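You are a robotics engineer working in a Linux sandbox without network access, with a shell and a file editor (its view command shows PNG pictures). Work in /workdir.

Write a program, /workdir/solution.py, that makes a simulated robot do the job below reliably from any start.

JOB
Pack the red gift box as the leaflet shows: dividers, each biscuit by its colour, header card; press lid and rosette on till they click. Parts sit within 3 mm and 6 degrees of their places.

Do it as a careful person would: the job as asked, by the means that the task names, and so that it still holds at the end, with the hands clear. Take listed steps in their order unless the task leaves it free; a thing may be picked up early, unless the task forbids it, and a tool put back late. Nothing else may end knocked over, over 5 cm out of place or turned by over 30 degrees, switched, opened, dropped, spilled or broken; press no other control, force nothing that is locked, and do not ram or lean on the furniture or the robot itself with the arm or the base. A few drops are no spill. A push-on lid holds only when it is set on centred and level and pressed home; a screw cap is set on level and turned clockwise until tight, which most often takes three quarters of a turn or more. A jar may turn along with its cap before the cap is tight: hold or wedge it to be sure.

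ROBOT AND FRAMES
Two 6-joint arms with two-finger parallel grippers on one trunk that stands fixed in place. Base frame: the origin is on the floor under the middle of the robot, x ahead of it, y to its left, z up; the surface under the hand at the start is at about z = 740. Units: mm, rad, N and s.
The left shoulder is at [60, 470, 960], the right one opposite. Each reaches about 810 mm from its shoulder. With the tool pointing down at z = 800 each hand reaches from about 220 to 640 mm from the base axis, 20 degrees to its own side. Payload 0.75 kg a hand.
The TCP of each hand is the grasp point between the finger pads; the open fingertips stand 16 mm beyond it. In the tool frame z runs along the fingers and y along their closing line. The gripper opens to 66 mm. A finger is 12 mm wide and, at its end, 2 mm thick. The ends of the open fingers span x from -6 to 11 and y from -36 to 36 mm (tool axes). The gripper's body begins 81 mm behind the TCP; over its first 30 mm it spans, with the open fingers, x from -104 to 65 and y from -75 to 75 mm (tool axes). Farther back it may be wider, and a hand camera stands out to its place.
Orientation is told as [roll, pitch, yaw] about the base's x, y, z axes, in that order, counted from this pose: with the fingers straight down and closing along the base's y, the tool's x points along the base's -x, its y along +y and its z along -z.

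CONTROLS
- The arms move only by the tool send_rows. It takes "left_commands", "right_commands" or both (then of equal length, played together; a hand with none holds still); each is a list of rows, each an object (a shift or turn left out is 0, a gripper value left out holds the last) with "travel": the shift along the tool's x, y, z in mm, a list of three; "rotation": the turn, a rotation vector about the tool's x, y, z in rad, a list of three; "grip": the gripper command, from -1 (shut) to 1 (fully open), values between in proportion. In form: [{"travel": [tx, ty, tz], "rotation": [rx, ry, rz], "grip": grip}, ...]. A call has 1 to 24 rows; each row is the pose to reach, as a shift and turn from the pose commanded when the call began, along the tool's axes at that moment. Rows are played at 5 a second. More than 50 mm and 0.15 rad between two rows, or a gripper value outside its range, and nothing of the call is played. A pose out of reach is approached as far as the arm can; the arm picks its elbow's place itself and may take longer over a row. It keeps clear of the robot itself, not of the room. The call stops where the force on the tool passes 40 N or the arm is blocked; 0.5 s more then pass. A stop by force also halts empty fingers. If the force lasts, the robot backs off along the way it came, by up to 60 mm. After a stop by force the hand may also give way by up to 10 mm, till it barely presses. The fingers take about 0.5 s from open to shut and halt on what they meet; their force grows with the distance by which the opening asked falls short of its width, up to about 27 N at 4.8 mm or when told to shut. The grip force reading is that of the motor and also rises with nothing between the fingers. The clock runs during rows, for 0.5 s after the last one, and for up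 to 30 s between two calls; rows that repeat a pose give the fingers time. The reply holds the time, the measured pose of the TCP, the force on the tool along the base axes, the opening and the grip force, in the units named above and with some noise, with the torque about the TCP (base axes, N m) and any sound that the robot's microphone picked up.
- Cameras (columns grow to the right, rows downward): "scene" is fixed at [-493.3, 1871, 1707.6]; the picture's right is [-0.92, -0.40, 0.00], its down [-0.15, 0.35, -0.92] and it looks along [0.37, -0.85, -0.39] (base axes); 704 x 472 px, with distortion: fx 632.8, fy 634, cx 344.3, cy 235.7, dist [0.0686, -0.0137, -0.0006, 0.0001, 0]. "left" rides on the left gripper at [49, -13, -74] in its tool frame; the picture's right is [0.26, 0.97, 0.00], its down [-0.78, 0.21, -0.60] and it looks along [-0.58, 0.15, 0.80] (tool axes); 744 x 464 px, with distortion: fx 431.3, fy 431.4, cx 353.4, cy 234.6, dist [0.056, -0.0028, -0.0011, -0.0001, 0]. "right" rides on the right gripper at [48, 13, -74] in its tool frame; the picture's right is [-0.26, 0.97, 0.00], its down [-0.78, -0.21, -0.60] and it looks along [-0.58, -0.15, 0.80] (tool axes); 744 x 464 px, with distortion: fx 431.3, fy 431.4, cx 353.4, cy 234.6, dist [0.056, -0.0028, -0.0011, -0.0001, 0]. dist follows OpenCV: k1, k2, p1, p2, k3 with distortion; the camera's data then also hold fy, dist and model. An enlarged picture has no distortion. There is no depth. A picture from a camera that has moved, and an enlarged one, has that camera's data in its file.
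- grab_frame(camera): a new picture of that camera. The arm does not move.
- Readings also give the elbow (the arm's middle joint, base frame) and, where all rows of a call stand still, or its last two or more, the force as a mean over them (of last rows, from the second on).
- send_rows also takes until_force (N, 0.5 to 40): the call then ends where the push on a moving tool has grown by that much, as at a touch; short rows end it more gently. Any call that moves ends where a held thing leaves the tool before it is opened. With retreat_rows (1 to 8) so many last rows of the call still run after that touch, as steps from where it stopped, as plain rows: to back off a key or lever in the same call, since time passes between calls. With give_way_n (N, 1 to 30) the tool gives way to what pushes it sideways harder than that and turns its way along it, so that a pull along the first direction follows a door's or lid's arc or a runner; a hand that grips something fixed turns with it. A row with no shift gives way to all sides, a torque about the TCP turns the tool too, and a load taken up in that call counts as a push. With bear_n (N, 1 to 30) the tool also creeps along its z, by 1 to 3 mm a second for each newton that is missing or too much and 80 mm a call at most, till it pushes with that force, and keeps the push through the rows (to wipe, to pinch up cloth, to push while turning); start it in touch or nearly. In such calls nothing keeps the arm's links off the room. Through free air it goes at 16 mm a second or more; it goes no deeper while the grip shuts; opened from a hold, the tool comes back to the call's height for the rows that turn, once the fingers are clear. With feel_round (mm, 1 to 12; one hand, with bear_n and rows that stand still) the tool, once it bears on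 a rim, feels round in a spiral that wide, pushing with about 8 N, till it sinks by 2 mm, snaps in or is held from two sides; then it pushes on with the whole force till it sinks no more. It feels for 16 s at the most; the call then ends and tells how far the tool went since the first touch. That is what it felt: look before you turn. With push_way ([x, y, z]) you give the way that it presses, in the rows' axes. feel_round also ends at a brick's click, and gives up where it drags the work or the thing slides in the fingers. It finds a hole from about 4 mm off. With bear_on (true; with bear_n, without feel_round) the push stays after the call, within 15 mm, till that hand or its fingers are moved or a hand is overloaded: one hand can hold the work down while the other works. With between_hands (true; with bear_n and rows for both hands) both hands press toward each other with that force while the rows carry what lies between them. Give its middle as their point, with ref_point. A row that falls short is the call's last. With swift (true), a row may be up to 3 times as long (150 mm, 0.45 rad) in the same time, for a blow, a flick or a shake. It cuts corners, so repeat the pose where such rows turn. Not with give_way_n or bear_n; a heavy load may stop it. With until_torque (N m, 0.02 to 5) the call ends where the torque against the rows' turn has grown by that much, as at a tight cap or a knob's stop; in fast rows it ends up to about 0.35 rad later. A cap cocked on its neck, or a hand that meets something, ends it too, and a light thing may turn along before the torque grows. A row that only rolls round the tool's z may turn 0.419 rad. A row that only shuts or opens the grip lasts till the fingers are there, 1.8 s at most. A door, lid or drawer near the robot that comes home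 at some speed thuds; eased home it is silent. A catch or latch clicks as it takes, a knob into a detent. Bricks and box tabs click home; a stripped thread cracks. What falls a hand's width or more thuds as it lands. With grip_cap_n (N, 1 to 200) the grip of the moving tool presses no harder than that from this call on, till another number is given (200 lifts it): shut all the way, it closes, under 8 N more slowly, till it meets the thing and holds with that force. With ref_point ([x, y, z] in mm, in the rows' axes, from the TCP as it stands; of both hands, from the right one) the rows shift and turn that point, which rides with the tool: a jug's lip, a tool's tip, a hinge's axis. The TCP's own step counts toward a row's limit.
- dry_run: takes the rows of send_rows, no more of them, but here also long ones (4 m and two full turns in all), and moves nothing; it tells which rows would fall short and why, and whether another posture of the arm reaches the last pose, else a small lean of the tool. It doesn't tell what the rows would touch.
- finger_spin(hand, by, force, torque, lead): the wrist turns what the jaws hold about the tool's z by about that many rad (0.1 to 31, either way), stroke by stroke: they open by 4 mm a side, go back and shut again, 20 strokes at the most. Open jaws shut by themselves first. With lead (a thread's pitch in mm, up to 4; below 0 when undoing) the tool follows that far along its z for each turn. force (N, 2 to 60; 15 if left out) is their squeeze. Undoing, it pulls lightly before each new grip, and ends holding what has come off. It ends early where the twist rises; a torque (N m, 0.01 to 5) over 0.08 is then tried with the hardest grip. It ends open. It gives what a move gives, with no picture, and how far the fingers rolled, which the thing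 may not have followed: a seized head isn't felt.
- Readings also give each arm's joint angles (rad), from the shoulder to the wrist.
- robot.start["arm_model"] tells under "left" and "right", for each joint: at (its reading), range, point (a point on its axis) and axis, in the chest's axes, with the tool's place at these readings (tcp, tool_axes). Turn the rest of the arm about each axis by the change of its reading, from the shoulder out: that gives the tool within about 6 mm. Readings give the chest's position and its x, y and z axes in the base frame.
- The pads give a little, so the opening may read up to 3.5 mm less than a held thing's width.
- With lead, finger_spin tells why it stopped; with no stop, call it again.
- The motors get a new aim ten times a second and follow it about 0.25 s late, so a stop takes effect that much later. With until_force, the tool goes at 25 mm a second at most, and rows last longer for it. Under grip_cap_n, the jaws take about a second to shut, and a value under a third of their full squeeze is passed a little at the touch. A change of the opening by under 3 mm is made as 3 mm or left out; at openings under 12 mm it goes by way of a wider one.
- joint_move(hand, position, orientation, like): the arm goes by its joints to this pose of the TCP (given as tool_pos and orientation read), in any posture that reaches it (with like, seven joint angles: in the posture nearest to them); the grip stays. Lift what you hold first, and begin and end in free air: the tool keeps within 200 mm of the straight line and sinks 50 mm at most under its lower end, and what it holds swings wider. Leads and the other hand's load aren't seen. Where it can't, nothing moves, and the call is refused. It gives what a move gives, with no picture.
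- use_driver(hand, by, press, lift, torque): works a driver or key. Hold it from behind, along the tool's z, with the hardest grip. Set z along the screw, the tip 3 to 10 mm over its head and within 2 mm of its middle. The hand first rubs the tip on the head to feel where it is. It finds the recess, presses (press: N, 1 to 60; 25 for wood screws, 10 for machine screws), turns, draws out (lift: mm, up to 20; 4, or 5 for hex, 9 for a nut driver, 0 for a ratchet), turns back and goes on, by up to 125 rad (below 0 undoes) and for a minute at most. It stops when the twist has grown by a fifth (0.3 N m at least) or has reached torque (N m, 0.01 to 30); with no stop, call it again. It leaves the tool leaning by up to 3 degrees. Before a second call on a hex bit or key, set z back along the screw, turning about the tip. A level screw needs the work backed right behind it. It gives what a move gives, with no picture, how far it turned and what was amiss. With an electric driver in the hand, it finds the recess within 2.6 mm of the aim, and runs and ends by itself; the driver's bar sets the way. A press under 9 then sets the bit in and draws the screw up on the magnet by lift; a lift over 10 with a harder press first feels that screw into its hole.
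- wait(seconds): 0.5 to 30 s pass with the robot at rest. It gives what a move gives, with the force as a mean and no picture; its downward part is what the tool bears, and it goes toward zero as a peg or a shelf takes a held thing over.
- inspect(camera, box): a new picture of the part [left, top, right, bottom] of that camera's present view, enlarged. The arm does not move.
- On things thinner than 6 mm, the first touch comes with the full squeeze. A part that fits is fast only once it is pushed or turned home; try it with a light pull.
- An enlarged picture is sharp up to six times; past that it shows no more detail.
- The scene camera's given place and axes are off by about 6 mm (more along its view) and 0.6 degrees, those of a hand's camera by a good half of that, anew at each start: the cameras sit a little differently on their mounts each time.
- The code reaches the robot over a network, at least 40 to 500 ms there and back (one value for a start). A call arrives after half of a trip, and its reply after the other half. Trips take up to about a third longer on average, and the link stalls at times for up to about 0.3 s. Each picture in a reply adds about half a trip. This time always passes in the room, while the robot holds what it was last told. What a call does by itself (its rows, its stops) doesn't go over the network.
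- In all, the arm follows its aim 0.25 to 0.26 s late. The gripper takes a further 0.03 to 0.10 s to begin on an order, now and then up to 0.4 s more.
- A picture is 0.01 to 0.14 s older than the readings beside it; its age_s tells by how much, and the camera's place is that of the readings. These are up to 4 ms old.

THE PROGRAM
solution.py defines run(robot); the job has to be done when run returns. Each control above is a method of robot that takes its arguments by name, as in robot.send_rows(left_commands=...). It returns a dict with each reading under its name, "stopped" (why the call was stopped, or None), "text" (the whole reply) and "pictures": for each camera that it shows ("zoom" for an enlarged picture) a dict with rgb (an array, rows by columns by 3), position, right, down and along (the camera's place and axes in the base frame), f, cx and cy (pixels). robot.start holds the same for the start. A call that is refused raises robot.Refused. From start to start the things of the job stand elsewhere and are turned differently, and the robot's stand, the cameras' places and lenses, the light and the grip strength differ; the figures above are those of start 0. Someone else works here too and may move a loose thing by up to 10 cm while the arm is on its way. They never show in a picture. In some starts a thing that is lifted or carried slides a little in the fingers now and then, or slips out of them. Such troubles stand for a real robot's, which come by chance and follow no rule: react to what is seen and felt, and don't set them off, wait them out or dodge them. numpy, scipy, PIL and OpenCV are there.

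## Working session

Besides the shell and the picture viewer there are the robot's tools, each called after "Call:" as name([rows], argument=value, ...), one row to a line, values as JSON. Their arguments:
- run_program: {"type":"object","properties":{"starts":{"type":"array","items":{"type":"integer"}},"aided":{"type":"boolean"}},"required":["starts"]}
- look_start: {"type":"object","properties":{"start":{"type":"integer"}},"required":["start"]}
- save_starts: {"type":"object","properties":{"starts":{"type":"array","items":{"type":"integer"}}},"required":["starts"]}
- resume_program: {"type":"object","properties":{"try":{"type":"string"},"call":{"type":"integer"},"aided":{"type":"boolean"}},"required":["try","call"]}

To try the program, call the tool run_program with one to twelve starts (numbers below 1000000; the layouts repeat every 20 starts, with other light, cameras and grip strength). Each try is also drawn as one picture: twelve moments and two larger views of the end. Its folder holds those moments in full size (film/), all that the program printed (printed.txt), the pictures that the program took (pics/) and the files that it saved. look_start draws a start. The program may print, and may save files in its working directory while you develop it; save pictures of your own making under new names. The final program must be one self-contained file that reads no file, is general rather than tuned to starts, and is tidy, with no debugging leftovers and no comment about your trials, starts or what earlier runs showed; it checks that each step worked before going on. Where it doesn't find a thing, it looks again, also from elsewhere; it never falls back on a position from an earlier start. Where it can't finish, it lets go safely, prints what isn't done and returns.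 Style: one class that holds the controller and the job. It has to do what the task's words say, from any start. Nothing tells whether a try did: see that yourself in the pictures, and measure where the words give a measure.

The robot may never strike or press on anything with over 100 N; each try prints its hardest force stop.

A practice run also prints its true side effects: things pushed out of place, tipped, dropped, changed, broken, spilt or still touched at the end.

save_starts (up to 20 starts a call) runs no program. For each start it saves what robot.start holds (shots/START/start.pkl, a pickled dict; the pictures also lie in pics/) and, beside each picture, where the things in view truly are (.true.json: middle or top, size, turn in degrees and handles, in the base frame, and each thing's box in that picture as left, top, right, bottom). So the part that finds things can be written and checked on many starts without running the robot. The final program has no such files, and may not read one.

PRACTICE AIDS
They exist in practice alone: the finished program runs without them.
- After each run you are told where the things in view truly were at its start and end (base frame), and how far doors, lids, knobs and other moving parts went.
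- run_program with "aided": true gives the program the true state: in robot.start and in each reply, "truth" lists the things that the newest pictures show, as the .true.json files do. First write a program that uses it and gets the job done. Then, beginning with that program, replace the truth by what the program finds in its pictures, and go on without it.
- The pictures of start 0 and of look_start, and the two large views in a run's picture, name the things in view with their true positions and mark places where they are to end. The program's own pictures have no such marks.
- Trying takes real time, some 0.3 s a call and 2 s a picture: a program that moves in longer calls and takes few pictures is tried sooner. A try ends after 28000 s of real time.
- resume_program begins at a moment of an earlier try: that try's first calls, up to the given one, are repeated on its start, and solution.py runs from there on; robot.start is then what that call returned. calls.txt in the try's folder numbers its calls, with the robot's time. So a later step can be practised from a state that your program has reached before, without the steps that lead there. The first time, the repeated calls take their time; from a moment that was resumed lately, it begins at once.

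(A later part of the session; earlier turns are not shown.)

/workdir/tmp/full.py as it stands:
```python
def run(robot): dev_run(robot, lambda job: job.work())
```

```bash
cd /workdir; wc -l src/*.py tmp/hooks.py tmp/full.py; cat src/geo.py src/vis.py
```

```text
   126 src/arm.py
    83 src/geo.py
   424 src/job1.py
   121 src/job2.py
   382 src/job3.py
   123 src/job4.py
     4 src/job5.py
   328 src/things.py
   269 src/vis.py
   150 tmp/hooks.py
     1 tmp/full.py
  2011 total
import functools
import itertools
from types import SimpleNamespace as Record

import cv2
import numpy as np
from scipy.spatial.distance import cdist
from scipy.spatial.transform import Rotation

X, Y, Z = np.eye(3)
DOWN = np.diag([-1.0, 1.0, -1.0])


# ---------------------------------------------------------------- poses

def turn(vector):
    """Rotation matrix of a rotation vector."""
    return cv2.Rodrigues(np.asarray(vector, float))[0]


def about(axis, angle):
    return turn(np.multiply(axis, angle))


def turn_vector(matrix):
    return Rotation.from_matrix(matrix[:3, :3]).as_rotvec()


def pose(place=(0, 0, 0), axes=np.eye(3)):
    result = np.eye(4)
    result[:3, :3] = axes
    result[:3, 3] = place
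    return result


def twist(six):
    """Pose made of a shift and a rotation vector."""
    return pose(six[:3], turn(six[3:6]))


def six_of(frame):
    return np.r_[frame[:3, 3], turn_vector(frame)]


def small_twist(frame):
    return np.r_[frame[:3, 3], frame[2, 1], frame[0, 2], frame[1, 0]]


def inverse(frame):
    return pose(-frame[:3, 3] @ frame[:3, :3], frame[:3, :3].T)


def carry(frame, points):
    return np.asarray(points, float) @ frame[:3, :3].T + frame[:3, 3]


def unit(vectors):
    vectors = np.asarray(vectors, float)
    return vectors / np.maximum(np.linalg.norm(vectors, axis=-1, keepdims=True), 1e-9)


def shifted(frame, shift):
    return pose(frame[:3, 3] + shift, frame[:3, :3])


def blend(first, second, share):
    """The pose that lies this share of the way from the first to the second."""
    axes = turn(share * turn_vector(second[:3, :3] @ first[:3, :3].T)) @ first[:3, :3]
    return pose(first[:3, 3] + share * (second[:3, 3] - first[:3, 3]), axes)


def difference(frame, other):
    """Shift and turn, in base axes, that take the other pose to this one."""
    return np.r_[frame[:3, 3] - other[:3, 3], turn_vector(frame[:3, :3] @ other[:3, :3].T)]


def yaw_of(frame):
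    return np.arctan2(frame[1, 0] - frame[0, 1], frame[0, 0] + frame[1, 1])


def hand_axes(yaw, tilt=0.0):
    """The fingers point down, then swing forward by the tilt, away from the hand's camera."""
    return about(Z, yaw) @ about(Y, -tilt) @ DOWN
# ---------------------------------------------------------------- pictures

def make_view(picture, balance=(1.0, 1.0, 1.0)):
    """A picture without distortion, with its camera's data."""
    rgb = np.minimum(np.asarray(picture["rgb"], np.float32) * np.float32(balance), np.float32(255 * min(balance)))
    focal, centre = float(picture["f"]), np.array([picture["cx"], picture["cy"]], float)
    if "dist" in picture:
        given = np.array([[focal, 0, centre[0]], [0, picture["fy"], centre[1]], [0, 0, 1]])
        wanted = np.array([[focal, 0, centre[0]], [0, focal, centre[1]], [0, 0, 1]])
        rgb = cv2.undistort(rgb, given, np.asarray(picture["dist"], float), None, wanted)
    axes = Rotation.from_matrix(np.column_stack([picture[k] for k in ("right", "down", "along")]))
    return Record(rgb=rgb, free=free_of_robot(rgb), focal=focal, centre=centre,
                  read=pose(picture["position"], axes.as_matrix()))


def free_of_robot(rgb):
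    """One where the picture shows neither its own margin nor a large dark patch, else zero."""
    _, labels, stats, _ = cv2.connectedComponentsWithStats(is_robot(rgb).astype(np.uint8))
    large = (labels > 0) & (stats[:, cv2.CC_STAT_AREA] > 1500)[labels]
    return np.pad(~grow(large, 5)[2:-2, 2:-2], 2).astype(np.float32)


def grow(mask, size):
    return cv2.dilate(mask.astype(np.uint8), np.ones((size, size), np.uint8)) > 0


def white_balance(rgb):
    """Gains that make the table, the commonest light and pale surface, grey."""
    top = rgb.max(-1)
    pale = rgb[(top > 110) & (top < 248) & (rgb.min(-1) > 0.65 * top)]
    return np.median(pale.mean(1, keepdims=True) / pale, 0) if len(pale) > 2000 else np.ones(3)


def project(view, points):
    """Pixels of points that are given in the camera's frame."""
    return view.centre + view.focal * points[..., :2] / np.maximum(points[..., 2:], 1.0)


def sample(image, pixels):
    pixels = np.asarray(pixels, np.float32)
    if not pixels.size:
        return np.zeros(pixels.shape[:2] + image.shape[2:], np.float32)
    return cv2.remap(image, pixels[..., 0], pixels[..., 1], cv2.INTER_LINEAR, borderMode=cv2.BORDER_CONSTANT)


def redness(rgb):
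    return (rgb[..., 0] - np.maximum(rgb[..., 1], rgb[..., 2])) / (rgb[..., 0] + 25.0)


def yellowness(rgb):
    return (rgb[..., 1] - rgb[..., 2]) / (rgb[..., 1] + 25.0)


def paleness(rgb):
    return rgb.min(-1) / (rgb.max(-1) + 1.0)


def is_robot(rgb):
    top = rgb.max(-1)
    return (top < 85) & (top - rgb.min(-1) < 0.3 * top + 12)


def is_red(rgb):
    return (redness(rgb) > 0.36) & (yellowness(rgb) < 0.15)


def is_yellow(rgb):
    return (yellowness(rgb) > np.maximum(0.19, 0.12 + 1.1 * redness(rgb))) & (redness(rgb) > -0.03)


def is_wood(rgb):
    return (redness(rgb) > 0.1) & (redness(rgb) < 0.26) & (yellowness(rgb) > 0.16) & (yellowness(rgb) < 0.45)


def is_cream(rgb):
    return (yellowness(rgb) > 0.04) & (paleness(rgb) > 0.62)


def is_pink(rgb):
    return (yellowness(rgb) < -0.11) & (rgb[..., 0] > 1.12 * rgb[..., 1] + 5) & (redness(rgb) < 0.33)


def is_green(rgb):
    return rgb[..., 1] > 1.1 * np.maximum(rgb[..., 0], rgb[..., 2]) + 4


def is_brown(rgb):
    return (redness(rgb) > 0.19) & (redness(rgb) < 0.42) & (yellowness(rgb) > 0.04) & (yellowness(rgb) < 0.26)


def is_white(rgb):
    return (paleness(rgb) > 0.84) & (rgb.max(-1) > 85)


def red_edge(inside, outside):
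    return (redness(inside) > 0.25) & (yellowness(inside) < 0.15) & (redness(inside) > redness(outside) + 0.2) \
        & (outside[..., 1] > inside[..., 1] + 15) & ~is_robot(outside) & ~is_yellow(outside)


def yellow_edge(inside, outside):
    """Near the box, yellow takes on some of its red."""
    return (yellowness(inside) > np.maximum(0.19, yellowness(outside) + 0.09)) & ~is_robot(outside)


def pure_yellow_edge(inside, outside):
    return yellow_edge(inside, outside) & is_yellow(inside)


def ink_edge(inside, outside):
    return (redness(inside) > redness(outside) + 0.08) & (redness(outside) < 0.2) & (yellowness(outside) > 0.03)


def clear_edge(inside, outside):
    return (inside.sum(-1) < outside.sum(-1)) & ~is_robot(inside)


def icing_edge(test):
    return lambda inside, outside: test(inside) & ~is_robot(outside) & ~test(outside)


def white_edge(inside, outside):
    """In the box, white takes on some of its colours."""
    tinted = (paleness(inside) > 0.6) & (paleness(inside) > paleness(outside) + 0.2)
    return (is_white(inside) | tinted) & ~is_robot(inside) & ~is_robot(outside)


def dark_edge(inside, outside):
    return is_robot(inside) & (outside.sum(-1) > 1.5 * inside.sum(-1) + 40)


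# ---------------------------------------------------------------- outlines

def line(start, end, outward, test, bevel=0.0, spacing=3.0):
    """Points on a straight edge, with its direction, its outer side and the test of its colours."""
    start, end = np.asarray(start, float), np.asarray(end, float)
    count = max(2, int(np.linalg.norm(end - start) / spacing))
    points = start + np.outer((np.arange(count) + 0.5) / count, end - start)
    return Record(points=points, along=np.tile(unit(end - start), (count, 1)),
                  outward=np.tile(np.asarray(outward, float), (count, 1)), test=test, bevel=bevel, rough=0.0)


def circle(count):
    angles = np.linspace(0, 2 * np.pi, count, endpoint=False)
    return np.column_stack([np.cos(angles), np.sin(angles), np.zeros(count)])


def turned(eye, rings, test, rough=0.0):
    """Silhouette of a body that is round about z, give or take rough mm. Each ring has a radius, a height and a rounding."""
    edges, rings = [], np.array(rings, float)
    for outward in np.split(circle(72), 8):
        wide, deep = rings[:, :1] - outward @ eye, eye[2] - rings[:, 1:2]
        radius, height, bevel = rings[np.argmax(np.arctan2(wide, deep) + rings[:, 2:] / np.hypot(wide, deep), 0)].T
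        edges.append(Record(points=radius[:, None] * outward + np.outer(height, Z), along=np.cross(Z, outward),
                            outward=outward, test=test, bevel=bevel.mean(), rough=rough))
    return edges


def thin(edge, keep):
    edge.points, edge.along, edge.outward = edge.points[keep], edge.along[keep], edge.outward[keep]


def prism(eye, corners, axis, low, high, test, bevel=0.0, spacing=3.0, trim=0.0, ends=(True, True)):
    """Silhouette of a polygon, counter-clockwise about the axis, that is drawn out along that axis."""
    corners = np.asarray(corners, float)
    following = np.roll(corners, -1, 0)
    normals = unit(np.cross(following - corners, axis))
    facing = np.sum(normals * (eye - corners), 1) > 0
    edges = []
    for i, (start, end, normal) in enumerate(zip(corners, following, normals)):
        cut = unit(end - start) * trim
        for level, sign, wanted in ((low, -1, ends[0]), (high, 1, ends[1])):
            if wanted and (sign * (eye @ axis - level) > 0) != facing[i]:
                edges.append(line(start + cut + level * axis, end - cut + level * axis,
                                  normal + sign * axis, test, bevel, spacing))
        if facing[i] != facing[i - 1] and high - low > 10:
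            edges.append(line(start + (low + trim) * axis, start + (high - trim) * axis,
                              normal + normals[i - 1], test, bevel, spacing))
    return edges


def rectangle(half_x, half_y, middle_x=0.0):
    return [(middle_x + sx * half_x, sy * half_y, 0) for sx, sy in ((1, -1), (1, 1), (-1, 1), (-1, -1))]


# ---------------------------------------------------------------- fitting outlines to pictures

def find_edges(view, edges, placed, reach):
    """Looks across each expected edge point, up to reach mm, for a step between the right colours."""
    points, along, outward = (np.vstack([getattr(e, key) for e in edges]) for key in ("points", "along", "outward"))
    group = np.concatenate([np.full(len(e.points), i) for i, e in enumerate(edges)])
    bevel, rough = np.array([(e.bevel, e.rough) for e in edges])[group].T
    seen = carry(placed, points)
    scale = view.focal / max(np.median(np.r_[seen[:, 2], placed[2, 3]]), 60.0)
    width = float(np.clip(scale * max(reach, 2.5 * rough.max(initial=0)), 2.0, 70.0))
    pixels = project(view, seen)
    tangent = unit(project(view, carry(placed, points + 0.1 * along)) - pixels)
    normal = tangent[:, ::-1] * (1, -1)
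    normal *= np.sign(np.sum(normal * (project(view, carry(placed, points + 0.1 * outward)) - pixels), 1))[:, None]
    pixels = pixels + normal * (bevel * view.focal / np.maximum(seen[:, 2], 1.0))[:, None]
    size = np.array(view.rgb.shape[1::-1])
    shown = (seen[:, 2] > 25) & np.all((pixels > 4) & (pixels < size - 5), 1)
    margin = 5
    steps = np.arange(-2 * int(np.ceil(width)) - margin, 2 * int(np.ceil(width)) + margin + 1) * 0.5
    across = np.clip(pixels, -100, 2000)[:, None] + steps[None, :, None] * normal[:, None]
    profile = sum(sample(view.rgb, across + k * tangent[:, None]) for k in (-1.5, -0.5, 0.5, 1.5)) / 4
    slope = np.linalg.norm(profile[:, 4:] + profile[:, 3:-1] - profile[:, 1:-3] - profile[:, :-4], axis=2) / 2
    before, here, after = (slope[:, margin - 2 + k:slope.shape[1] - margin + 2 + k] for k in (-1, 0, 1))
    inside, outside = profile[:, :-2 * margin], profile[:, 2 * margin:]
    near_inside = profile[:, 2:-2 * margin + 2]
    good = (here >= before) & (here > after) & (here > 5) & shown[:, None]
    good &= np.all((across > 1) & (across < size - 2), 2)[:, 2 * margin:]
    for test in {e.test for e in edges}:
        rows = np.isin(group, [i for i, e in enumerate(edges) if e.test is test])
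        good[rows] &= test(inside[rows], outside[rows]) | test(near_inside[rows], outside[rows])
    offsets = steps[margin:-margin]
    score = np.where(good, here / (1 + (offsets / width) ** 2), 0)
    best = score.argmax(1)
    rows = np.flatnonzero(score.max(1) > 0)
    a, b, c = (s[rows, best[rows]] for s in (before, here, after))
    offset = offsets[best[rows]] + 0.25 * (a - c) / np.minimum(a - 2 * b + c, -1e-6)
    facing = np.column_stack([np.ones(len(points)), np.minimum(outward ** 2, 1)])
    return Record(points=points[rows], normal=normal[rows], bevel=bevel[rows], group=group[rows], width=width,
                  pixels=pixels[rows] + offset[:, None] * normal[rows], rough=scale * rough[rows],
                  facing=facing[rows], expected=(shown & ~is_robot(outside[:, len(offsets) // 2])) @ facing)


def misses(view, match, placed):
    """By how many pixels the edges that were found lie outside the outline, and how that changes with its pose."""
    seen = carry(placed, match.points)
    error = np.sum((match.pixels - project(view, seen)) * match.normal, 1) - match.bevel * view.focal / seen[:, 2]
    depth = np.sum(match.normal * seen[:, :2], 1) + match.bevel
    slope = np.column_stack([-match.normal, depth / seen[:, 2]]) * view.focal / seen[:, 2:]
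    return error, np.hstack([slope, np.cross(seen, slope)])


def fit(layout, mean, doubt, reaches, start=None):
    """Finds the unknowns that lay outlines on pictures.

    layout(unknowns) lists (view, outline, the outline's pose in that camera's frame). The unknowns are
    expected about the mean with the covariance doubt; reaches are the search widths in mm, round by round.
    For each outline the result counts the points expected and hit: all of them, and those that face x, y and z.
    """
    root, count = np.linalg.cholesky(doubt), len(mean)
    state = np.zeros(count) if start is None else np.linalg.solve(root, start - mean)
    information, items = np.eye(count), layout(mean + root @ state)
    for index, reach in enumerate(reaches):
        if index == 0 or reach > 4:
            nearby = [layout(mean + root @ (state + step)) for step in 1e-3 * np.eye(count)]
            motions = [np.column_stack([small_twist(near[i][2] @ inverse(placed)) / 1e-3 for near in nearby])
                       for i, (_, _, placed) in enumerate(items)]
        matches = [find_edges(view, outline(inverse(placed)[:3, 3]), placed, reach) for view, outline, placed in items]
        for share in (0.6, 0.3, 0.15):
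            information, pull = np.eye(count), state.copy()
            for (view, _, placed), match, motion in zip(items, matches, motions):
                error, slope = misses(view, match, placed)
                scale = np.maximum(max(share * match.width, 0.6), 2 * match.rough)
                crowd = 1 + np.bincount(match.group)[match.group] / 4.0
                weight = 1 / (1 + (error / scale) ** 2) ** 2 / (crowd * np.maximum(0.25, 0.3 * scale) ** 2)
                slope = slope @ motion
                information += slope.T @ (slope * weight[:, None])
                pull += slope.T @ (weight * error)
            state = state - np.linalg.solve(information, pull)
            items = layout(mean + root @ state)
    errors = [misses(view, match, placed)[0] for (view, _, placed), match in zip(items, matches)]
    hits = np.array([(np.abs(error) < max(1.2, 0.4 * match.width) + match.rough) @ match.facing
                     for error, match in zip(errors, matches)])
    return Record(values=mean + root @ state, doubt=root @ np.linalg.solve(information, root.T), items=items,
                  matches=matches, errors=errors, hits=hits, expected=np.array([m.expected for m in matches]),
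                  strain=float(state @ state))
```

```bash
cd /workdir; cat src/things.py src/arm.py
```

```text
# ---------------------------------------------------------------- the things

TABLE = 740.0
TABLE_TOP = (490.0, 0.0), (290.0, 620.0)
WORKPLACE = 238.0, 600.0
CELL = 1.5
GLANCING = 0.6
LEAFLET = Record(half_width=210.0, length=300.0, lean=0.525)
ICINGS = {"brown": is_brown, "pink": is_pink, "green": is_green, "white": is_white}
ICING_EDGES = {colour: white_edge if test is is_white else icing_edge(test) for colour, test in ICINGS.items()}
CARD_FRAME = 33.65, 31.7
KNOB = 16.5
BISCUIT_RINGS = [(12.4, 2.5, 5.8), (11.5, -1.4, 6.7)]
ROSETTE_RINGS = [(18.3, 0.0, 3.4), (12.0, 7.0, 3.4), (9.0, -10.0, 3.4)]
BOX = Record(half=(74.1, 98.2), height=36.5, wall=3.0, floor=4.0, pitch=48.0, pocket=87.3, pocket_top=20.5)


def finger_outline(gap):
    """Edges of both fingers in the tool's frame."""
    def outline(eye):
        edges = []
        for side in (1, -1):
            def at(x, y, z):
                return x, side * (gap / 2 + y), z
            if side * eye[1] < gap / 2 - 4:
                edges.append(line(at(-1.98, 0.13, 14), at(-19.40, 4.98, -34), -X, dark_edge, spacing=2.0))
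                edges.append(line(at(0, -0.07, 16), at(7, -0.07, 16), Z, dark_edge, spacing=1.0))
            edges.append(line(at(9.07, 2.59, 14), at(14.64, 14.86, -14), X, dark_edge, spacing=1.5))
        return edges
    return outline


def box_outline(eye):
    """The box's silhouette, without the pocket and without the foot of a wall that is seen at a glancing angle."""
    half_x, half_y = BOX.half
    edges = prism(eye, rectangle(half_x - 1, half_y - 1), Z, 1.5, BOX.height - 1, red_edge, bevel=1.0, trim=3.0)
    for edge in edges:
        points, rays = edge.points, eye - edge.points
        outward = np.sum(rays * edge.outward * (1, 1, 0), 1)
        thin(edge, ((points[:, 0] < half_x - 3) | (np.abs(points[:, 1]) > 44))
             & ((points[:, 2] > 2) | (outward > GLANCING * rays[:, 2])))
    return edges


def divider_outline(thing, eye):
    """In the wooden rack only the upper part shows; in the box, or from the divider's own plane, only the top."""
    _, length, height = thing.kind.half
    corners = [(0, length, -height), (0, length, height), (0, -length, height), (0, -length, -height)]
    test = yellow_edge if thing.packed or thing.lodged or thing.arm else pure_yellow_edge
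    edges = prism(eye, corners, X, -1.2, 1.2, test, spacing=2.5, trim=2.0)
    edgewise = abs(eye[0]) < 0.25 * np.linalg.norm(eye)
    lowest = height - 1 if thing.packed or thing.lodged or edgewise else -height - 1 if thing.arm else -8
    for edge in edges:
        thin(edge, edge.points[:, 2] > lowest)
    return edges


def card_outline(thing, eye):
    """Both edges of the frame that is printed on the face in view; in its stand or pocket, only the upper part."""
    face = np.sign(eye[0])
    corners = [np.array((face, y * CARD_FRAME[0], z * CARD_FRAME[1])) for y, z in ((1, -1), (1, 1), (-1, 1), (-1, -1))]
    edges, lowest = [], -35 if thing.arm and not thing.lodged else -14
    for start, end in zip(corners, corners[1:] + corners[:1]):
        way = unit(end - start)
        for outward in (np.cross(way, X), np.cross(X, way)):
            edges.append(line(start + 2 * way + 0.5 * outward, end - 2 * way + 0.5 * outward, outward, ink_edge, spacing=2.0))
    for edge in edges:
        thin(edge, (edge.points[:, 2] > lowest) & (abs(eye[0]) > 0.25 * np.linalg.norm(eye)))
    return edges


def biscuit_outline(thing, eye):
    """In the box, the lower half is lost in shadow."""
    return turned(eye, BISCUIT_RINGS[:1 if thing.packed else 2], ICING_EDGES[thing.colour], 0.8)


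def lid_outline(thing, eye):
    rim = prism(eye, rectangle(*thing.kind.half[:2]), Z, -thing.kind.rest, 0.0, clear_edge, spacing=4.0, trim=6.0)
    return rim + turned(eye, [(8.0, 1.0, 1.0), (8.0, KNOB - 1.3, 1.0)], red_edge)


def rosette_outline(thing, eye):
    return turned(eye, ROSETTE_RINGS, yellow_edge, 0.8)


# ---------------------------------------------------------------- maps of the table

def colours_at(view, points):
    """The colours that a picture shows at these points, and where they count."""
    seen = carry(inverse(view.camera), points)
    pixels = np.clip(project(view, seen), -100, 2000)
    return sample(view.rgb, pixels), (seen[..., 2] > 20) & (sample(view.free, pixels) > 0.99)


def level_grid(area, height, cell=CELL):
    """Points over an area, given as its middle and half its size: rows run along y, columns along x."""
    xs, ys = (middle + np.arange(-half, half + cell / 2, cell) for middle, half in zip(*area))
    return np.stack(np.broadcast_arrays(xs[None], ys[:, None], TABLE + height), -1)


def plan_view(view, points):
    """The picture laid on a level grid. It counts where the camera looks down on it steeply enough."""
    rgb, counts = colours_at(view, points)
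    rays = view.camera[:3, 3] - points
    return rgb, counts & (np.hypot(rays[..., 0], rays[..., 1]) < 1.7 * rays[..., 2])


def blobs(views, area, heights, test):
    """Patches that pass the test at all these heights in nearly all pictures: each one's pose, length and width."""
    mask = True
    for height in heights:
        points, votes, seen = level_grid(area, height), 0, 0
        for view in views:
            rgb, counts = plan_view(view, points)
            votes, seen = votes + (grow(test(rgb) & counts, 3) & counts), seen + counts
        mask = mask & (votes > 0.7 * seen)
    mask = cv2.morphologyEx(mask.astype(np.uint8), cv2.MORPH_CLOSE, np.ones((4, 4), np.uint8))
    for contour in cv2.findContours(mask, cv2.RETR_EXTERNAL, cv2.CHAIN_APPROX_SIMPLE)[0]:
        middle, size, angle = cv2.minAreaRect(contour)
        yaw = np.radians(angle - 90 * (size[0] > size[1]))
        place = points[0, 0] + CELL * np.r_[middle, 0] - (CELL / 2, CELL / 2, 0)
        yield pose(place, about(Z, (yaw + np.pi / 2) % np.pi - np.pi / 2)), CELL * max(size), CELL * min(size)


def edge_field(view, points):
    """Edges of a plan view as complex numbers that turn twice as fast as their normals, and where they count."""
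    rgb, counts = plan_view(view, points)
    smooth = cv2.GaussianBlur(np.log(rgb + 20), (0, 0), 0.8)
    slope = cv2.Sobel(smooth, -1, 1, 0) + 1j * cv2.Sobel(smooth, -1, 0, 1)
    counts = ~grow(~counts, 3)
    return counts * np.sum(slope ** 2, -1) / (np.sum(np.abs(slope) ** 2, -1) + 0.25 ** 2), counts


def bare_spots(views, area, radius):
    """Places round which the pictures show a plain surface, nearest to the robot's middle line first."""
    points = level_grid(area, 2.0)
    field, seen = (sum(layers) for layers in zip(*(edge_field(view, points) for view in views)))
    plain = sum(is_white(rgb) & counts for rgb, counts in (plan_view(view, points) for view in views)) > 0
    plain &= (seen > 0) & (np.abs(field) < 0.3 * seen)
    room = CELL * cv2.distanceTransform(np.pad(plain, 1).astype(np.uint8), cv2.DIST_L2, 5)[1:-1, 1:-1]
    return sorted(points[::8, ::8][room[::8, ::8] > radius], key=lambda point: point[0] + 1.5 * abs(point[1]))


def spot_box(views):
    """Where a red rectangle of the box's size fits best: its pose, and how well it fits."""
    cell, evidence = 5.0, 0.0
    points = level_grid(TABLE_TOP, 25.0, cell)
    for view in views:
        rgb, counts = colours_at(view, points)
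        evidence = evidence + counts * np.where(is_red(rgb), 1.0, -1.0)
    evidence = np.clip(evidence, -1, 1).astype(np.float32)
    grid = np.stack(np.meshgrid(*[np.arange(-30, 31) * cell] * 2), -1)
    best = (-np.inf, None)
    for yaw in np.radians(np.arange(-88, 90, 4)):
        beyond = np.max(np.abs(grid @ about(Z, yaw)[:2, :2]) - BOX.half, -1)
        kernel = np.select([beyond < 3, beyond < 25], [1.0, -0.5], 0.0).astype(np.float32)
        score = cv2.filter2D(np.maximum(evidence, 0), -1, kernel, borderType=cv2.BORDER_CONSTANT) \
            + cv2.filter2D(np.minimum(evidence, 0), -1, np.maximum(kernel, 0) / 2, borderType=cv2.BORDER_CONSTANT)
        at = np.unravel_index(score.argmax(), score.shape)
        best = max(best, (score[at] / np.sum(kernel > 0) - 0.02 * abs(yaw), pose((*points[at][:2], TABLE), about(Z, yaw))),
                   key=lambda entry: entry[0])
    return best[::-1]


def spot_leaflet(views, box):
    """The leaflet's pose: that of the leaning plane behind the box on which the pictures agree about the print."""
    grid = np.stack(np.broadcast_arrays(0.0, np.arange(-400.0, 401, 5)[None], np.arange(15.0, 170, 5)[:, None]), -1)

    def inks(frame, points):
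        shown = [colours_at(view, carry(frame, points)) for view in views]
        counts = np.array([counts for _, counts in shown])
        ink = np.array([np.clip(redness(rgb), 0, 0.3) for rgb, _ in shown])
        mean = np.sum(ink * counts, 0) / np.maximum(counts.sum(0), 1)
        return mean, np.sum(np.abs(ink - mean) * counts, 0) / np.maximum(counts.sum(0), 1)

    frames = [box @ pose((behind, 0, 0), about(Z, yaw) @ about(Y, LEAFLET.lean))
              for behind in np.arange(100, 200, 6) for yaw in np.radians(np.arange(-9, 10, 3))]
    frame = min(frames, key=lambda frame: inks(frame, grid[:, 55:-55])[1].mean())
    mean, spread = inks(frame, grid)
    printed = np.convolve(np.maximum(mean - 2 * spread, 0).sum(0), np.ones(int(2 * LEAFLET.half_width / 5) - 6), "same")
    return frame @ pose((0, np.mean(grid[0, printed > 0.99 * printed.max(), 1]), 0))


def spot_dividers(views, area, kind):
    for frame, length, width in blobs(views, area, (kind.rest + kind.half[2] - 3, kind.rest - 2), is_yellow):
        if abs(length - 2 * kind.half[1]) < 22 and width < 28:
            yield frame, None


def spot_card(views, area, kind):
    """The card is found by its wooden stand and by the cream that rises over it."""
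    cream = [frame[:2, 3] for frame, length, _ in blobs(views, area, (kind.rest - 8, kind.rest + 26), is_cream) if length > 40]
    for frame, length, width in blobs(views, area, [8.0], is_wood):
        if 44 < length < 80 and 10 < width < 42 and any(np.linalg.norm(place - frame[:2, 3]) < 25 for place in cream):
            yield frame, None


def spot_rosette(views, area, kind):
    for frame, length, width in blobs(views, area, [kind.rest], is_yellow):
        if 38 < width and length < 68:
            yield pose(frame[:3, 3]), None


def spot_lid(views, area, kind):
    """The lid is found by its knob; its yaw is that at which its rim lies on the most edges."""
    for frame, length, width in blobs(views, area, [kind.rest + 7], is_red):
        if 10 < width < 23 and length < 36:
            points = level_grid((frame[:2, 3], (132, 132)), kind.rest - 2)
            field, counts = (sum(layers) for layers in zip(*(edge_field(view, points) for view in views)))
            field = field / np.maximum(counts, 1)
            rim = prism(1e4 * Z, rectangle(*kind.half[:2]), Z, 0, 0, None)
            on_rim, normals = (np.vstack([getattr(edge, key) for edge in rim]) @ (1, 1j, 0) for key in ("points", "outward"))

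            def score(yaw):
                cells = np.outer((0.98, 1.0, 1.02), on_rim) * np.exp(1j * yaw) / CELL + len(points) // 2 * (1 + 1j)
                found = field[np.rint(cells.imag).astype(int), np.rint(cells.real).astype(int)]
                return np.mean(np.max(np.real(found * np.conj(normals * np.exp(1j * yaw)) ** 2), 0))

            yaw = max(np.radians(np.arange(-90, 90)), key=score)
            if score(yaw) > 0.1:
                yield pose(frame[:3, 3], about(Z, yaw)), None


def spot_biscuits(views, area, kind):
    """Biscuits are found by their round edges, outside and at the hole, and named by their icing."""
    points = level_grid(area, kind.rest + 1)
    steps = np.arange(-16, 17) * CELL
    offsets = steps[None] + 1j * steps[:, None]
    outer, inner = (np.exp(-((np.abs(offsets) - radius) / 2) ** 2) for radius in (18.8, 4.5))
    rims, double = 0.8 * outer / outer.sum() + 0.2 * inner / inner.sum(), np.exp(2j * np.angle(offsets))
    field, seen = (sum(layers) for layers in zip(*(edge_field(view, points) for view in views)))
    field = field / np.maximum(seen, 1)
    kernels = [rims * double * (1 + np.cos(np.angle(double) - way)) for way in np.radians([0, 90, 180, 270])]
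    score = np.min([sum(cv2.filter2D(np.array(part(field), float), -1, part(kernel)) for part in (np.real, np.imag))
                    for kernel in kernels], 0)
    peaks = (score == cv2.dilate(score, np.ones((31, 31)))) & (score > 0.3)
    icing = (11 * circle(48) + 5 * Z)[None]
    for place in points[peaks][np.argsort(-score[peaks])]:
        rgb = np.vstack([rgb[counts] for rgb, counts in (plan_view(view, place + icing) for view in views)])
        for colour, test in ICINGS.items():
            if len(rgb) and np.mean(test(rgb)) > 0.6:
                yield pose(place), colour


# ---------------------------------------------------------------- kinds of parts

def grasps(height, offsets, tilts, yaws):
    """Poses of the fingertips in a part's frame, each with what speaks against it."""
    return [(pose((0, offset, height), hand_axes(yaw, tilt)), 3 * tilt ** 2 + (offset / 70) ** 2)
            for offset, tilt, yaw in itertools.product(offsets, tilts, yaws)]


HALF_TURNS = 0.0, np.pi
DIAGONALS = np.radians([45, 135, -45, -135])
ALL_ROUND = np.radians(np.arange(0, 360, 15))
TILTS = 0.0, 0.15, 0.3, 0.45, 0.6, 0.75

# A part's frame lies at its middle, z up, and a flat part's x is its normal; the lid's lies at the foot of its knob.
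#   rest: height of that frame over the table where the part is laid out
#   loose, gripped, seated: doubt about its pose there, in the fingers and in its place
#   taken, set: turns about z that change nothing where it is taken and where it is set
#   grasps, offer: how it is held to be set down, and to be handed to the other hand
#   width, opening, parting, squeeze: for the fingers
#   entry: height over its place at which it begins to enter
#   stages: for each stage of the way in, the height aimed at, the height to get under, and how it is rocked along x and y
#   astray: how far off it may be on that way
LONG = Record(name="long divider", half=(1.0, 95.0, 14.0), rest=22.0, outline=divider_outline, spot=spot_dividers,
              loose=(5, 1, 0.7, 0.004, 0.015, 0.03), gripped=(3, 0.15, 3, 0.002, 0.06, 0.002),
              seated=(0.6, 0.3, 3, 0.03, 0.03, 0.006), taken=HALF_TURNS, set=HALF_TURNS,
              grasps=grasps(-2.5, (24, -24, -62, -72), (-0.3, -0.15, *TILTS), [np.pi / 2]),
              offer=grasps(-2.5, [-80], [0.75], [np.pi / 2]),
              width=2.0, opening=13.0, parting=13.0, squeeze=200,
              entry=34.0, stages=((29, 31.3, 0, 0.6), (20, 23, 1.3, 0), (0, 10, 0, 0)), astray=(4, 5, 12, 0.12, 0.08, 0.03))
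SHORT = Record(**{**vars(LONG), "name": "short divider", "half": (1.0, 70.5, 14.0),
                  "grasps": grasps(-2.5, (0, 4, -40, -45), (-0.3, -0.15, *TILTS), [np.pi / 2]),
                  "offer": grasps(-2.5, [-56], [0.75], [np.pi / 2])})
BISCUIT = Record(name="biscuit", half=(18.5, 18.5, 8.0), rest=12.0, outline=biscuit_outline, spot=spot_biscuits,
                 loose=(6, 6, 0.3, 1e-3, 1e-3, 1e-3), gripped=(3, 0.3, 1.5, 1e-3, 1e-3, 1e-3),
                 seated=(3, 3, 0.1, 1e-3, 1e-3, 1e-3), taken=ALL_ROUND, set=DIAGONALS,
                 grasps=grasps(-1.0, [0], TILTS, [0]), width=37.0, opening=52.0, parting=42.0, squeeze=4, entry=34.0)
CARD = Record(name="card", half=(1.0, 37.0, 35.0), rest=43.0, outline=card_outline, spot=spot_card,
              loose=(8, 4, 0.7, 0.004, 0.04, 0.06), gripped=LONG.gripped,
              seated=(1.5, 1, 4, 0.03, 0.08, 0.01), taken=HALF_TURNS, set=HALF_TURNS,
              grasps=grasps(19.0, (0, -12, -22), (*TILTS, 0.9), [np.pi / 2]),
              width=2.0, opening=16.0, parting=16.0, squeeze=200,
              entry=17.0, stages=((9, 12.5, 1.3, 0.6), (0, 8, 0, 0)), astray=(3, 5, 8, 0.1, 0.08, 0.05))
LID = Record(name="lid", half=(77.5, 101.5, 9.0), rest=9.0, outline=lid_outline, spot=spot_lid,
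             loose=(5, 5, 0.6, 0.003, 0.003, 0.03), gripped=(1.5, 0.4, 2, 0.02, 0.04, 0.02),
             seated=(0.7, 0.7, 1, 0.003, 0.003, 0.005), taken=HALF_TURNS, set=HALF_TURNS,
             grasps=grasps(4.0, [0], TILTS, ALL_ROUND[:12]), width=18.0, opening=34.0, parting=34.0, squeeze=200,
             entry=9.0, stages=((-4, 5, 0, 0),), astray=(3.0, 3.0, 4.0, 0.03, 0.03, 0.03))
ROSETTE = Record(name="rosette", half=(22.0, 22.0, 13.0), rest=13.0, outline=rosette_outline, spot=spot_rosette,
                 loose=(6, 6, 0.6, 0.01, 0.01, 0.01), gripped=(3, 1.0, 2, 0.02, 0.06, 0.01),
                 seated=(1, 1, 3, 0.02, 0.02, 0.01), taken=ALL_ROUND, set=ALL_ROUND,
                 grasps=grasps(-4.0, [0], TILTS, [0]), width=43.0, opening=60.0, parting=56.0, squeeze=20,
                 entry=15.0, stages=((-1, 6, 0, 0),), astray=(3.0, 3.0, 8.0, 0.1, 0.1, np.pi))
DIVIDERS = LONG, SHORT
FLAT = LONG, SHORT, CARD
KINDS = LONG, SHORT, LID, ROSETTE, CARD, BISCUIT
BISCUIT_GAP = 35.0
BISCUIT_PLAY = 2.0
CARD_LEANS = 0.12, 0.24, 0.36
TOUCHES = grasps(0.0, [0], TILTS[:4], ALL_ROUND[::2])
MEETINGS = [pose((x, y, 110)) for x in (-10, -55, -100) for y in (0, -40, 40)]

# The leaflet's rows of biscuits from near to far, each from left to right.
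ROWS = ("brown", "pink", "green", "white"), ("pink", "green", "white", "brown"), ("green", "white", "brown", "pink")


def leaned(place, angle):
    """The card's place in the box's frame, turned about the card's foot so that its top comes towards the box."""
    foot = carry(place, -CARD.half[2] * Z)
    return pose(foot) @ pose(axes=about(Y, -angle)) @ pose(-foot) @ place


def leaflet_steps():
    """The parts in the leaflet's order, each with its place in the box's frame."""
    def step(kind, x, y, z, yaw=0.0, colour=None):
        return Record(kind=kind, colour=colour, place=pose((x, y, z), about(Z, yaw)), thing=None)

    pitch, floor, lid = BOX.pitch, BOX.floor, BOX.height + 1
    return [*(step(LONG, side * pitch / 2, 0, floor + LONG.half[2]) for side in (1, -1)),
            *(step(SHORT, 0, side * pitch, floor + SHORT.half[2], np.pi / 2) for side in (1, 0, -1)),
            *(step(BISCUIT, (i - 1) * pitch, (1.5 - k) * pitch, floor + BISCUIT.half[2], colour=colour)
              for i, row in enumerate(ROWS) for k, colour in enumerate(row)),
            step(CARD, BOX.pocket, 0, floor + CARD.half[2]), step(LID, 0, 0, lid), step(ROSETTE, 0, 0, lid + KNOB - 1)]


# ---------------------------------------------------------------- the arms

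JOINTS = [0, 1, 3, 4, 5, 6]
WRIST_REACH = 603.0
SPARE = 0.07
FRICTION = np.array([0.003, 0.0195, 0.0075, 0.003, 0.004, 0.004])
SAG = np.array([-4.8e-5, -2.0e-5])


def read_pose(reply, name):
    axes = Rotation.from_euler("xyz", reply[name + "_orientation"]).as_matrix() @ DOWN
    return pose(reply[name + "_tool_pos"], axes)


def make_arm(start, name, first):
    """An arm's links and its state; its calibration begins at this index of the belief."""
    model = start["arm_model"][name]
    _, shoulder, _, elbow, _, wrist, _ = np.array(model["point"])
    chest = pose(start["chest position"], Rotation.from_matrix(np.transpose(start["chest axes"])).as_matrix())
    upper, outward = elbow - shoulder, unit((wrist - shoulder) * (1, 1, 0))
    lens = make_view(start["pictures"][name])
    return Record(name=name, side=np.sign(shoulder[1]), base=chest @ pose(shoulder), upper=np.linalg.norm(upper),
                  fore=np.linalg.norm(wrist - elbow), hand=np.linalg.norm(model["tcp"] - wrist),
                  bend=np.arctan2(upper @ outward, upper[2]) - model["at"][1], limits=np.array(model["range"])[JOINTS],
                  offsets=slice(first, first + 6), shift=slice(first + 6, first + 9),
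                  mounting=slice(first + 9, first + 15), flex=slice(first + 15, first + 21),
                  mount=inverse(read_pose(start, name)) @ lens.read, lens=lens,
                  lead=np.array([FRICTION, -FRICTION]), aim=None, joints=None, gap=None, load=None, held=None,
                  stopped=True, parked=False, balance=np.ones(3))


def forward(arm, joints):
    """The tool's pose as it is read at these joint angles."""
    upper, fore = joints[1] + arm.bend, joints[1] + joints[2]
    waist = about(Z, joints[0])
    axes = waist @ about(Y, fore) @ about(Z, joints[3]) @ about(Y, joints[4]) @ about(Z, joints[5])
    wrist = waist @ (arm.upper * np.array([np.sin(upper), 0, np.cos(upper)])
                     + arm.fore * np.array([np.sin(fore), 0, np.cos(fore)]))
    return arm.base @ pose(wrist + arm.hand * axes[:, 2], axes)


def backward(arm, tool, reach=np.inf):
    """The joint angles at which this pose is read, or None beyond the reach."""
    local = inverse(arm.base) @ tool
    wrist = local[:3, 3] - arm.hand * local[:3, 2]
    span = np.linalg.norm(wrist)
    if not 150 < span <= reach:
        return None
    waist, polar = np.arctan2(wrist[1], wrist[0]), np.arccos(wrist[2] / span)
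    upper = polar - np.arccos(min(1.0, (arm.upper ** 2 + span ** 2 - arm.fore ** 2) / (2 * arm.upper * span)))
    fore = polar + np.arccos(min(1.0, (arm.fore ** 2 + span ** 2 - arm.upper ** 2) / (2 * arm.fore * span)))
    rest = (about(Z, waist) @ about(Y, fore)).T @ local[:3, :3]
    return np.array([waist, upper - arm.bend, fore - upper + arm.bend, np.arctan2(rest[1, 2], rest[0, 2]),
                     np.arccos(np.clip(rest[2, 2], -1, 1)), np.arctan2(rest[2, 1], -rest[2, 0])])


def jacobian(arm, joints):
    """Shift and turn of the tool, in base axes, for each joint."""
    tool = forward(arm, joints)
    return np.column_stack([difference(forward(arm, joints + step), tool) / 1e-5 for step in 1e-5 * np.eye(6)])


def sag(arm, joints):
    """How far the command stands from a joint that rests in the middle of its friction."""
    tool = forward(arm, joints)
    radius = np.linalg.norm((tool[:3, 3] - 120 * tool[:3, 2] - arm.base[:3, 3])[:2])
    levers = np.array([radius, radius - arm.upper * np.sin(joints[1] + arm.bend)])
    return np.r_[0, SAG * levers, 0, 0, 0]


# ---------------------------------------------------------------- room for the hands

def wire(*corners, spacing=14.0):
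    """Points along the lines that join these corners."""
    corners = np.array(corners, float)
    return np.vstack([np.linspace(a, b, int(np.linalg.norm(b - a) / spacing) + 2)[:-1]
                      for a, b in zip(corners, corners[1:])] + [corners[-1:]])


def hand_points(gap):
    """Points on the fingers, the rail, the housing and the camera, in the tool's frame."""
    half = gap / 2
    side = np.vstack([wire((-1, half + 2, 16), (-7, half + 9, 0), (-29, half + 27, -48), spacing=3.0),
                      wire((9, half + 2, 16), (12, half + 9, 0), (17, half + 18, -20), (28, half + 27, -45), spacing=3.0),
                      wire((-1, half, 16), (-29, half + 3, -48)), wire((9, half, 16), (28, half + 3, -45)),
                      wire((-25, 0, -68), (-25, 77, -68), (25, 77, -68), (25, 0, -68)),
                      wire((-25, 0, -104), (-25, 77, -104), (25, 77, -104), (25, 0, -104), spacing=25.0),
                      wire((-85, 23, -85), (-108, 23, -97), (-106, 23, -135), spacing=25.0),
                      [(52, 8, -62), (52, 23, -62), (66, 8, -76), (66, 23, -76), (28, 28, -200), (-28, 28, -200)]])
    return np.vstack([side, side * (1, -1, 1)])


def arm_points(arm, joints):
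    """A few points on the hand and the forearm."""
    tool = forward(arm, joints)
    polar = joints[1] + arm.bend
    elbow = carry(arm.base, about(Z, joints[0]) @ (arm.upper * np.array([np.sin(polar), 0, np.cos(polar)])))
    hand = carry(tool, [(0, 30, 10), (0, -30, 10), (0, 45, -40), (0, -45, -40), (0, 65, -85), (0, -65, -85),
                        (0, 0, -85), (45, 0, -75), (-45, 0, -110), (-90, 0, -110), (0, 0, -145)])
    return np.vstack([hand, wire(tool[:3, 3] - arm.hand * tool[:3, 2], elbow, spacing=50.0)])


def block(frame, half, middle=(0, 0, 0)):
    return inverse(frame @ pose(middle)), np.array(half, float)


def clearance(points, blocks):
    """Least distance of the points from the blocks; below zero inside one."""
    least = np.inf
    for into, half in blocks:
        beyond = np.abs(carry(into, points)) - half
        least = min(least, np.min(np.linalg.norm(np.maximum(beyond, 0), axis=1) + np.minimum(beyond.max(1), 0)))
    return least


def crossed(eye, points, blocks, reach):
    """Whether the lines of sight to the points pass through a block, up to reach mm behind the points."""
    hit = np.zeros(len(points), bool)
    for into, half in blocks:
        start = carry(into, eye)
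        way = carry(into, points) - start + 1e-6
        near, far = np.sort([(-half - start) / way, (half - start) / way], 0)
        hit |= np.maximum(near.max(1), 0) < np.minimum(far.min(1), 1 + reach / np.linalg.norm(way, axis=1))
    return hit
```

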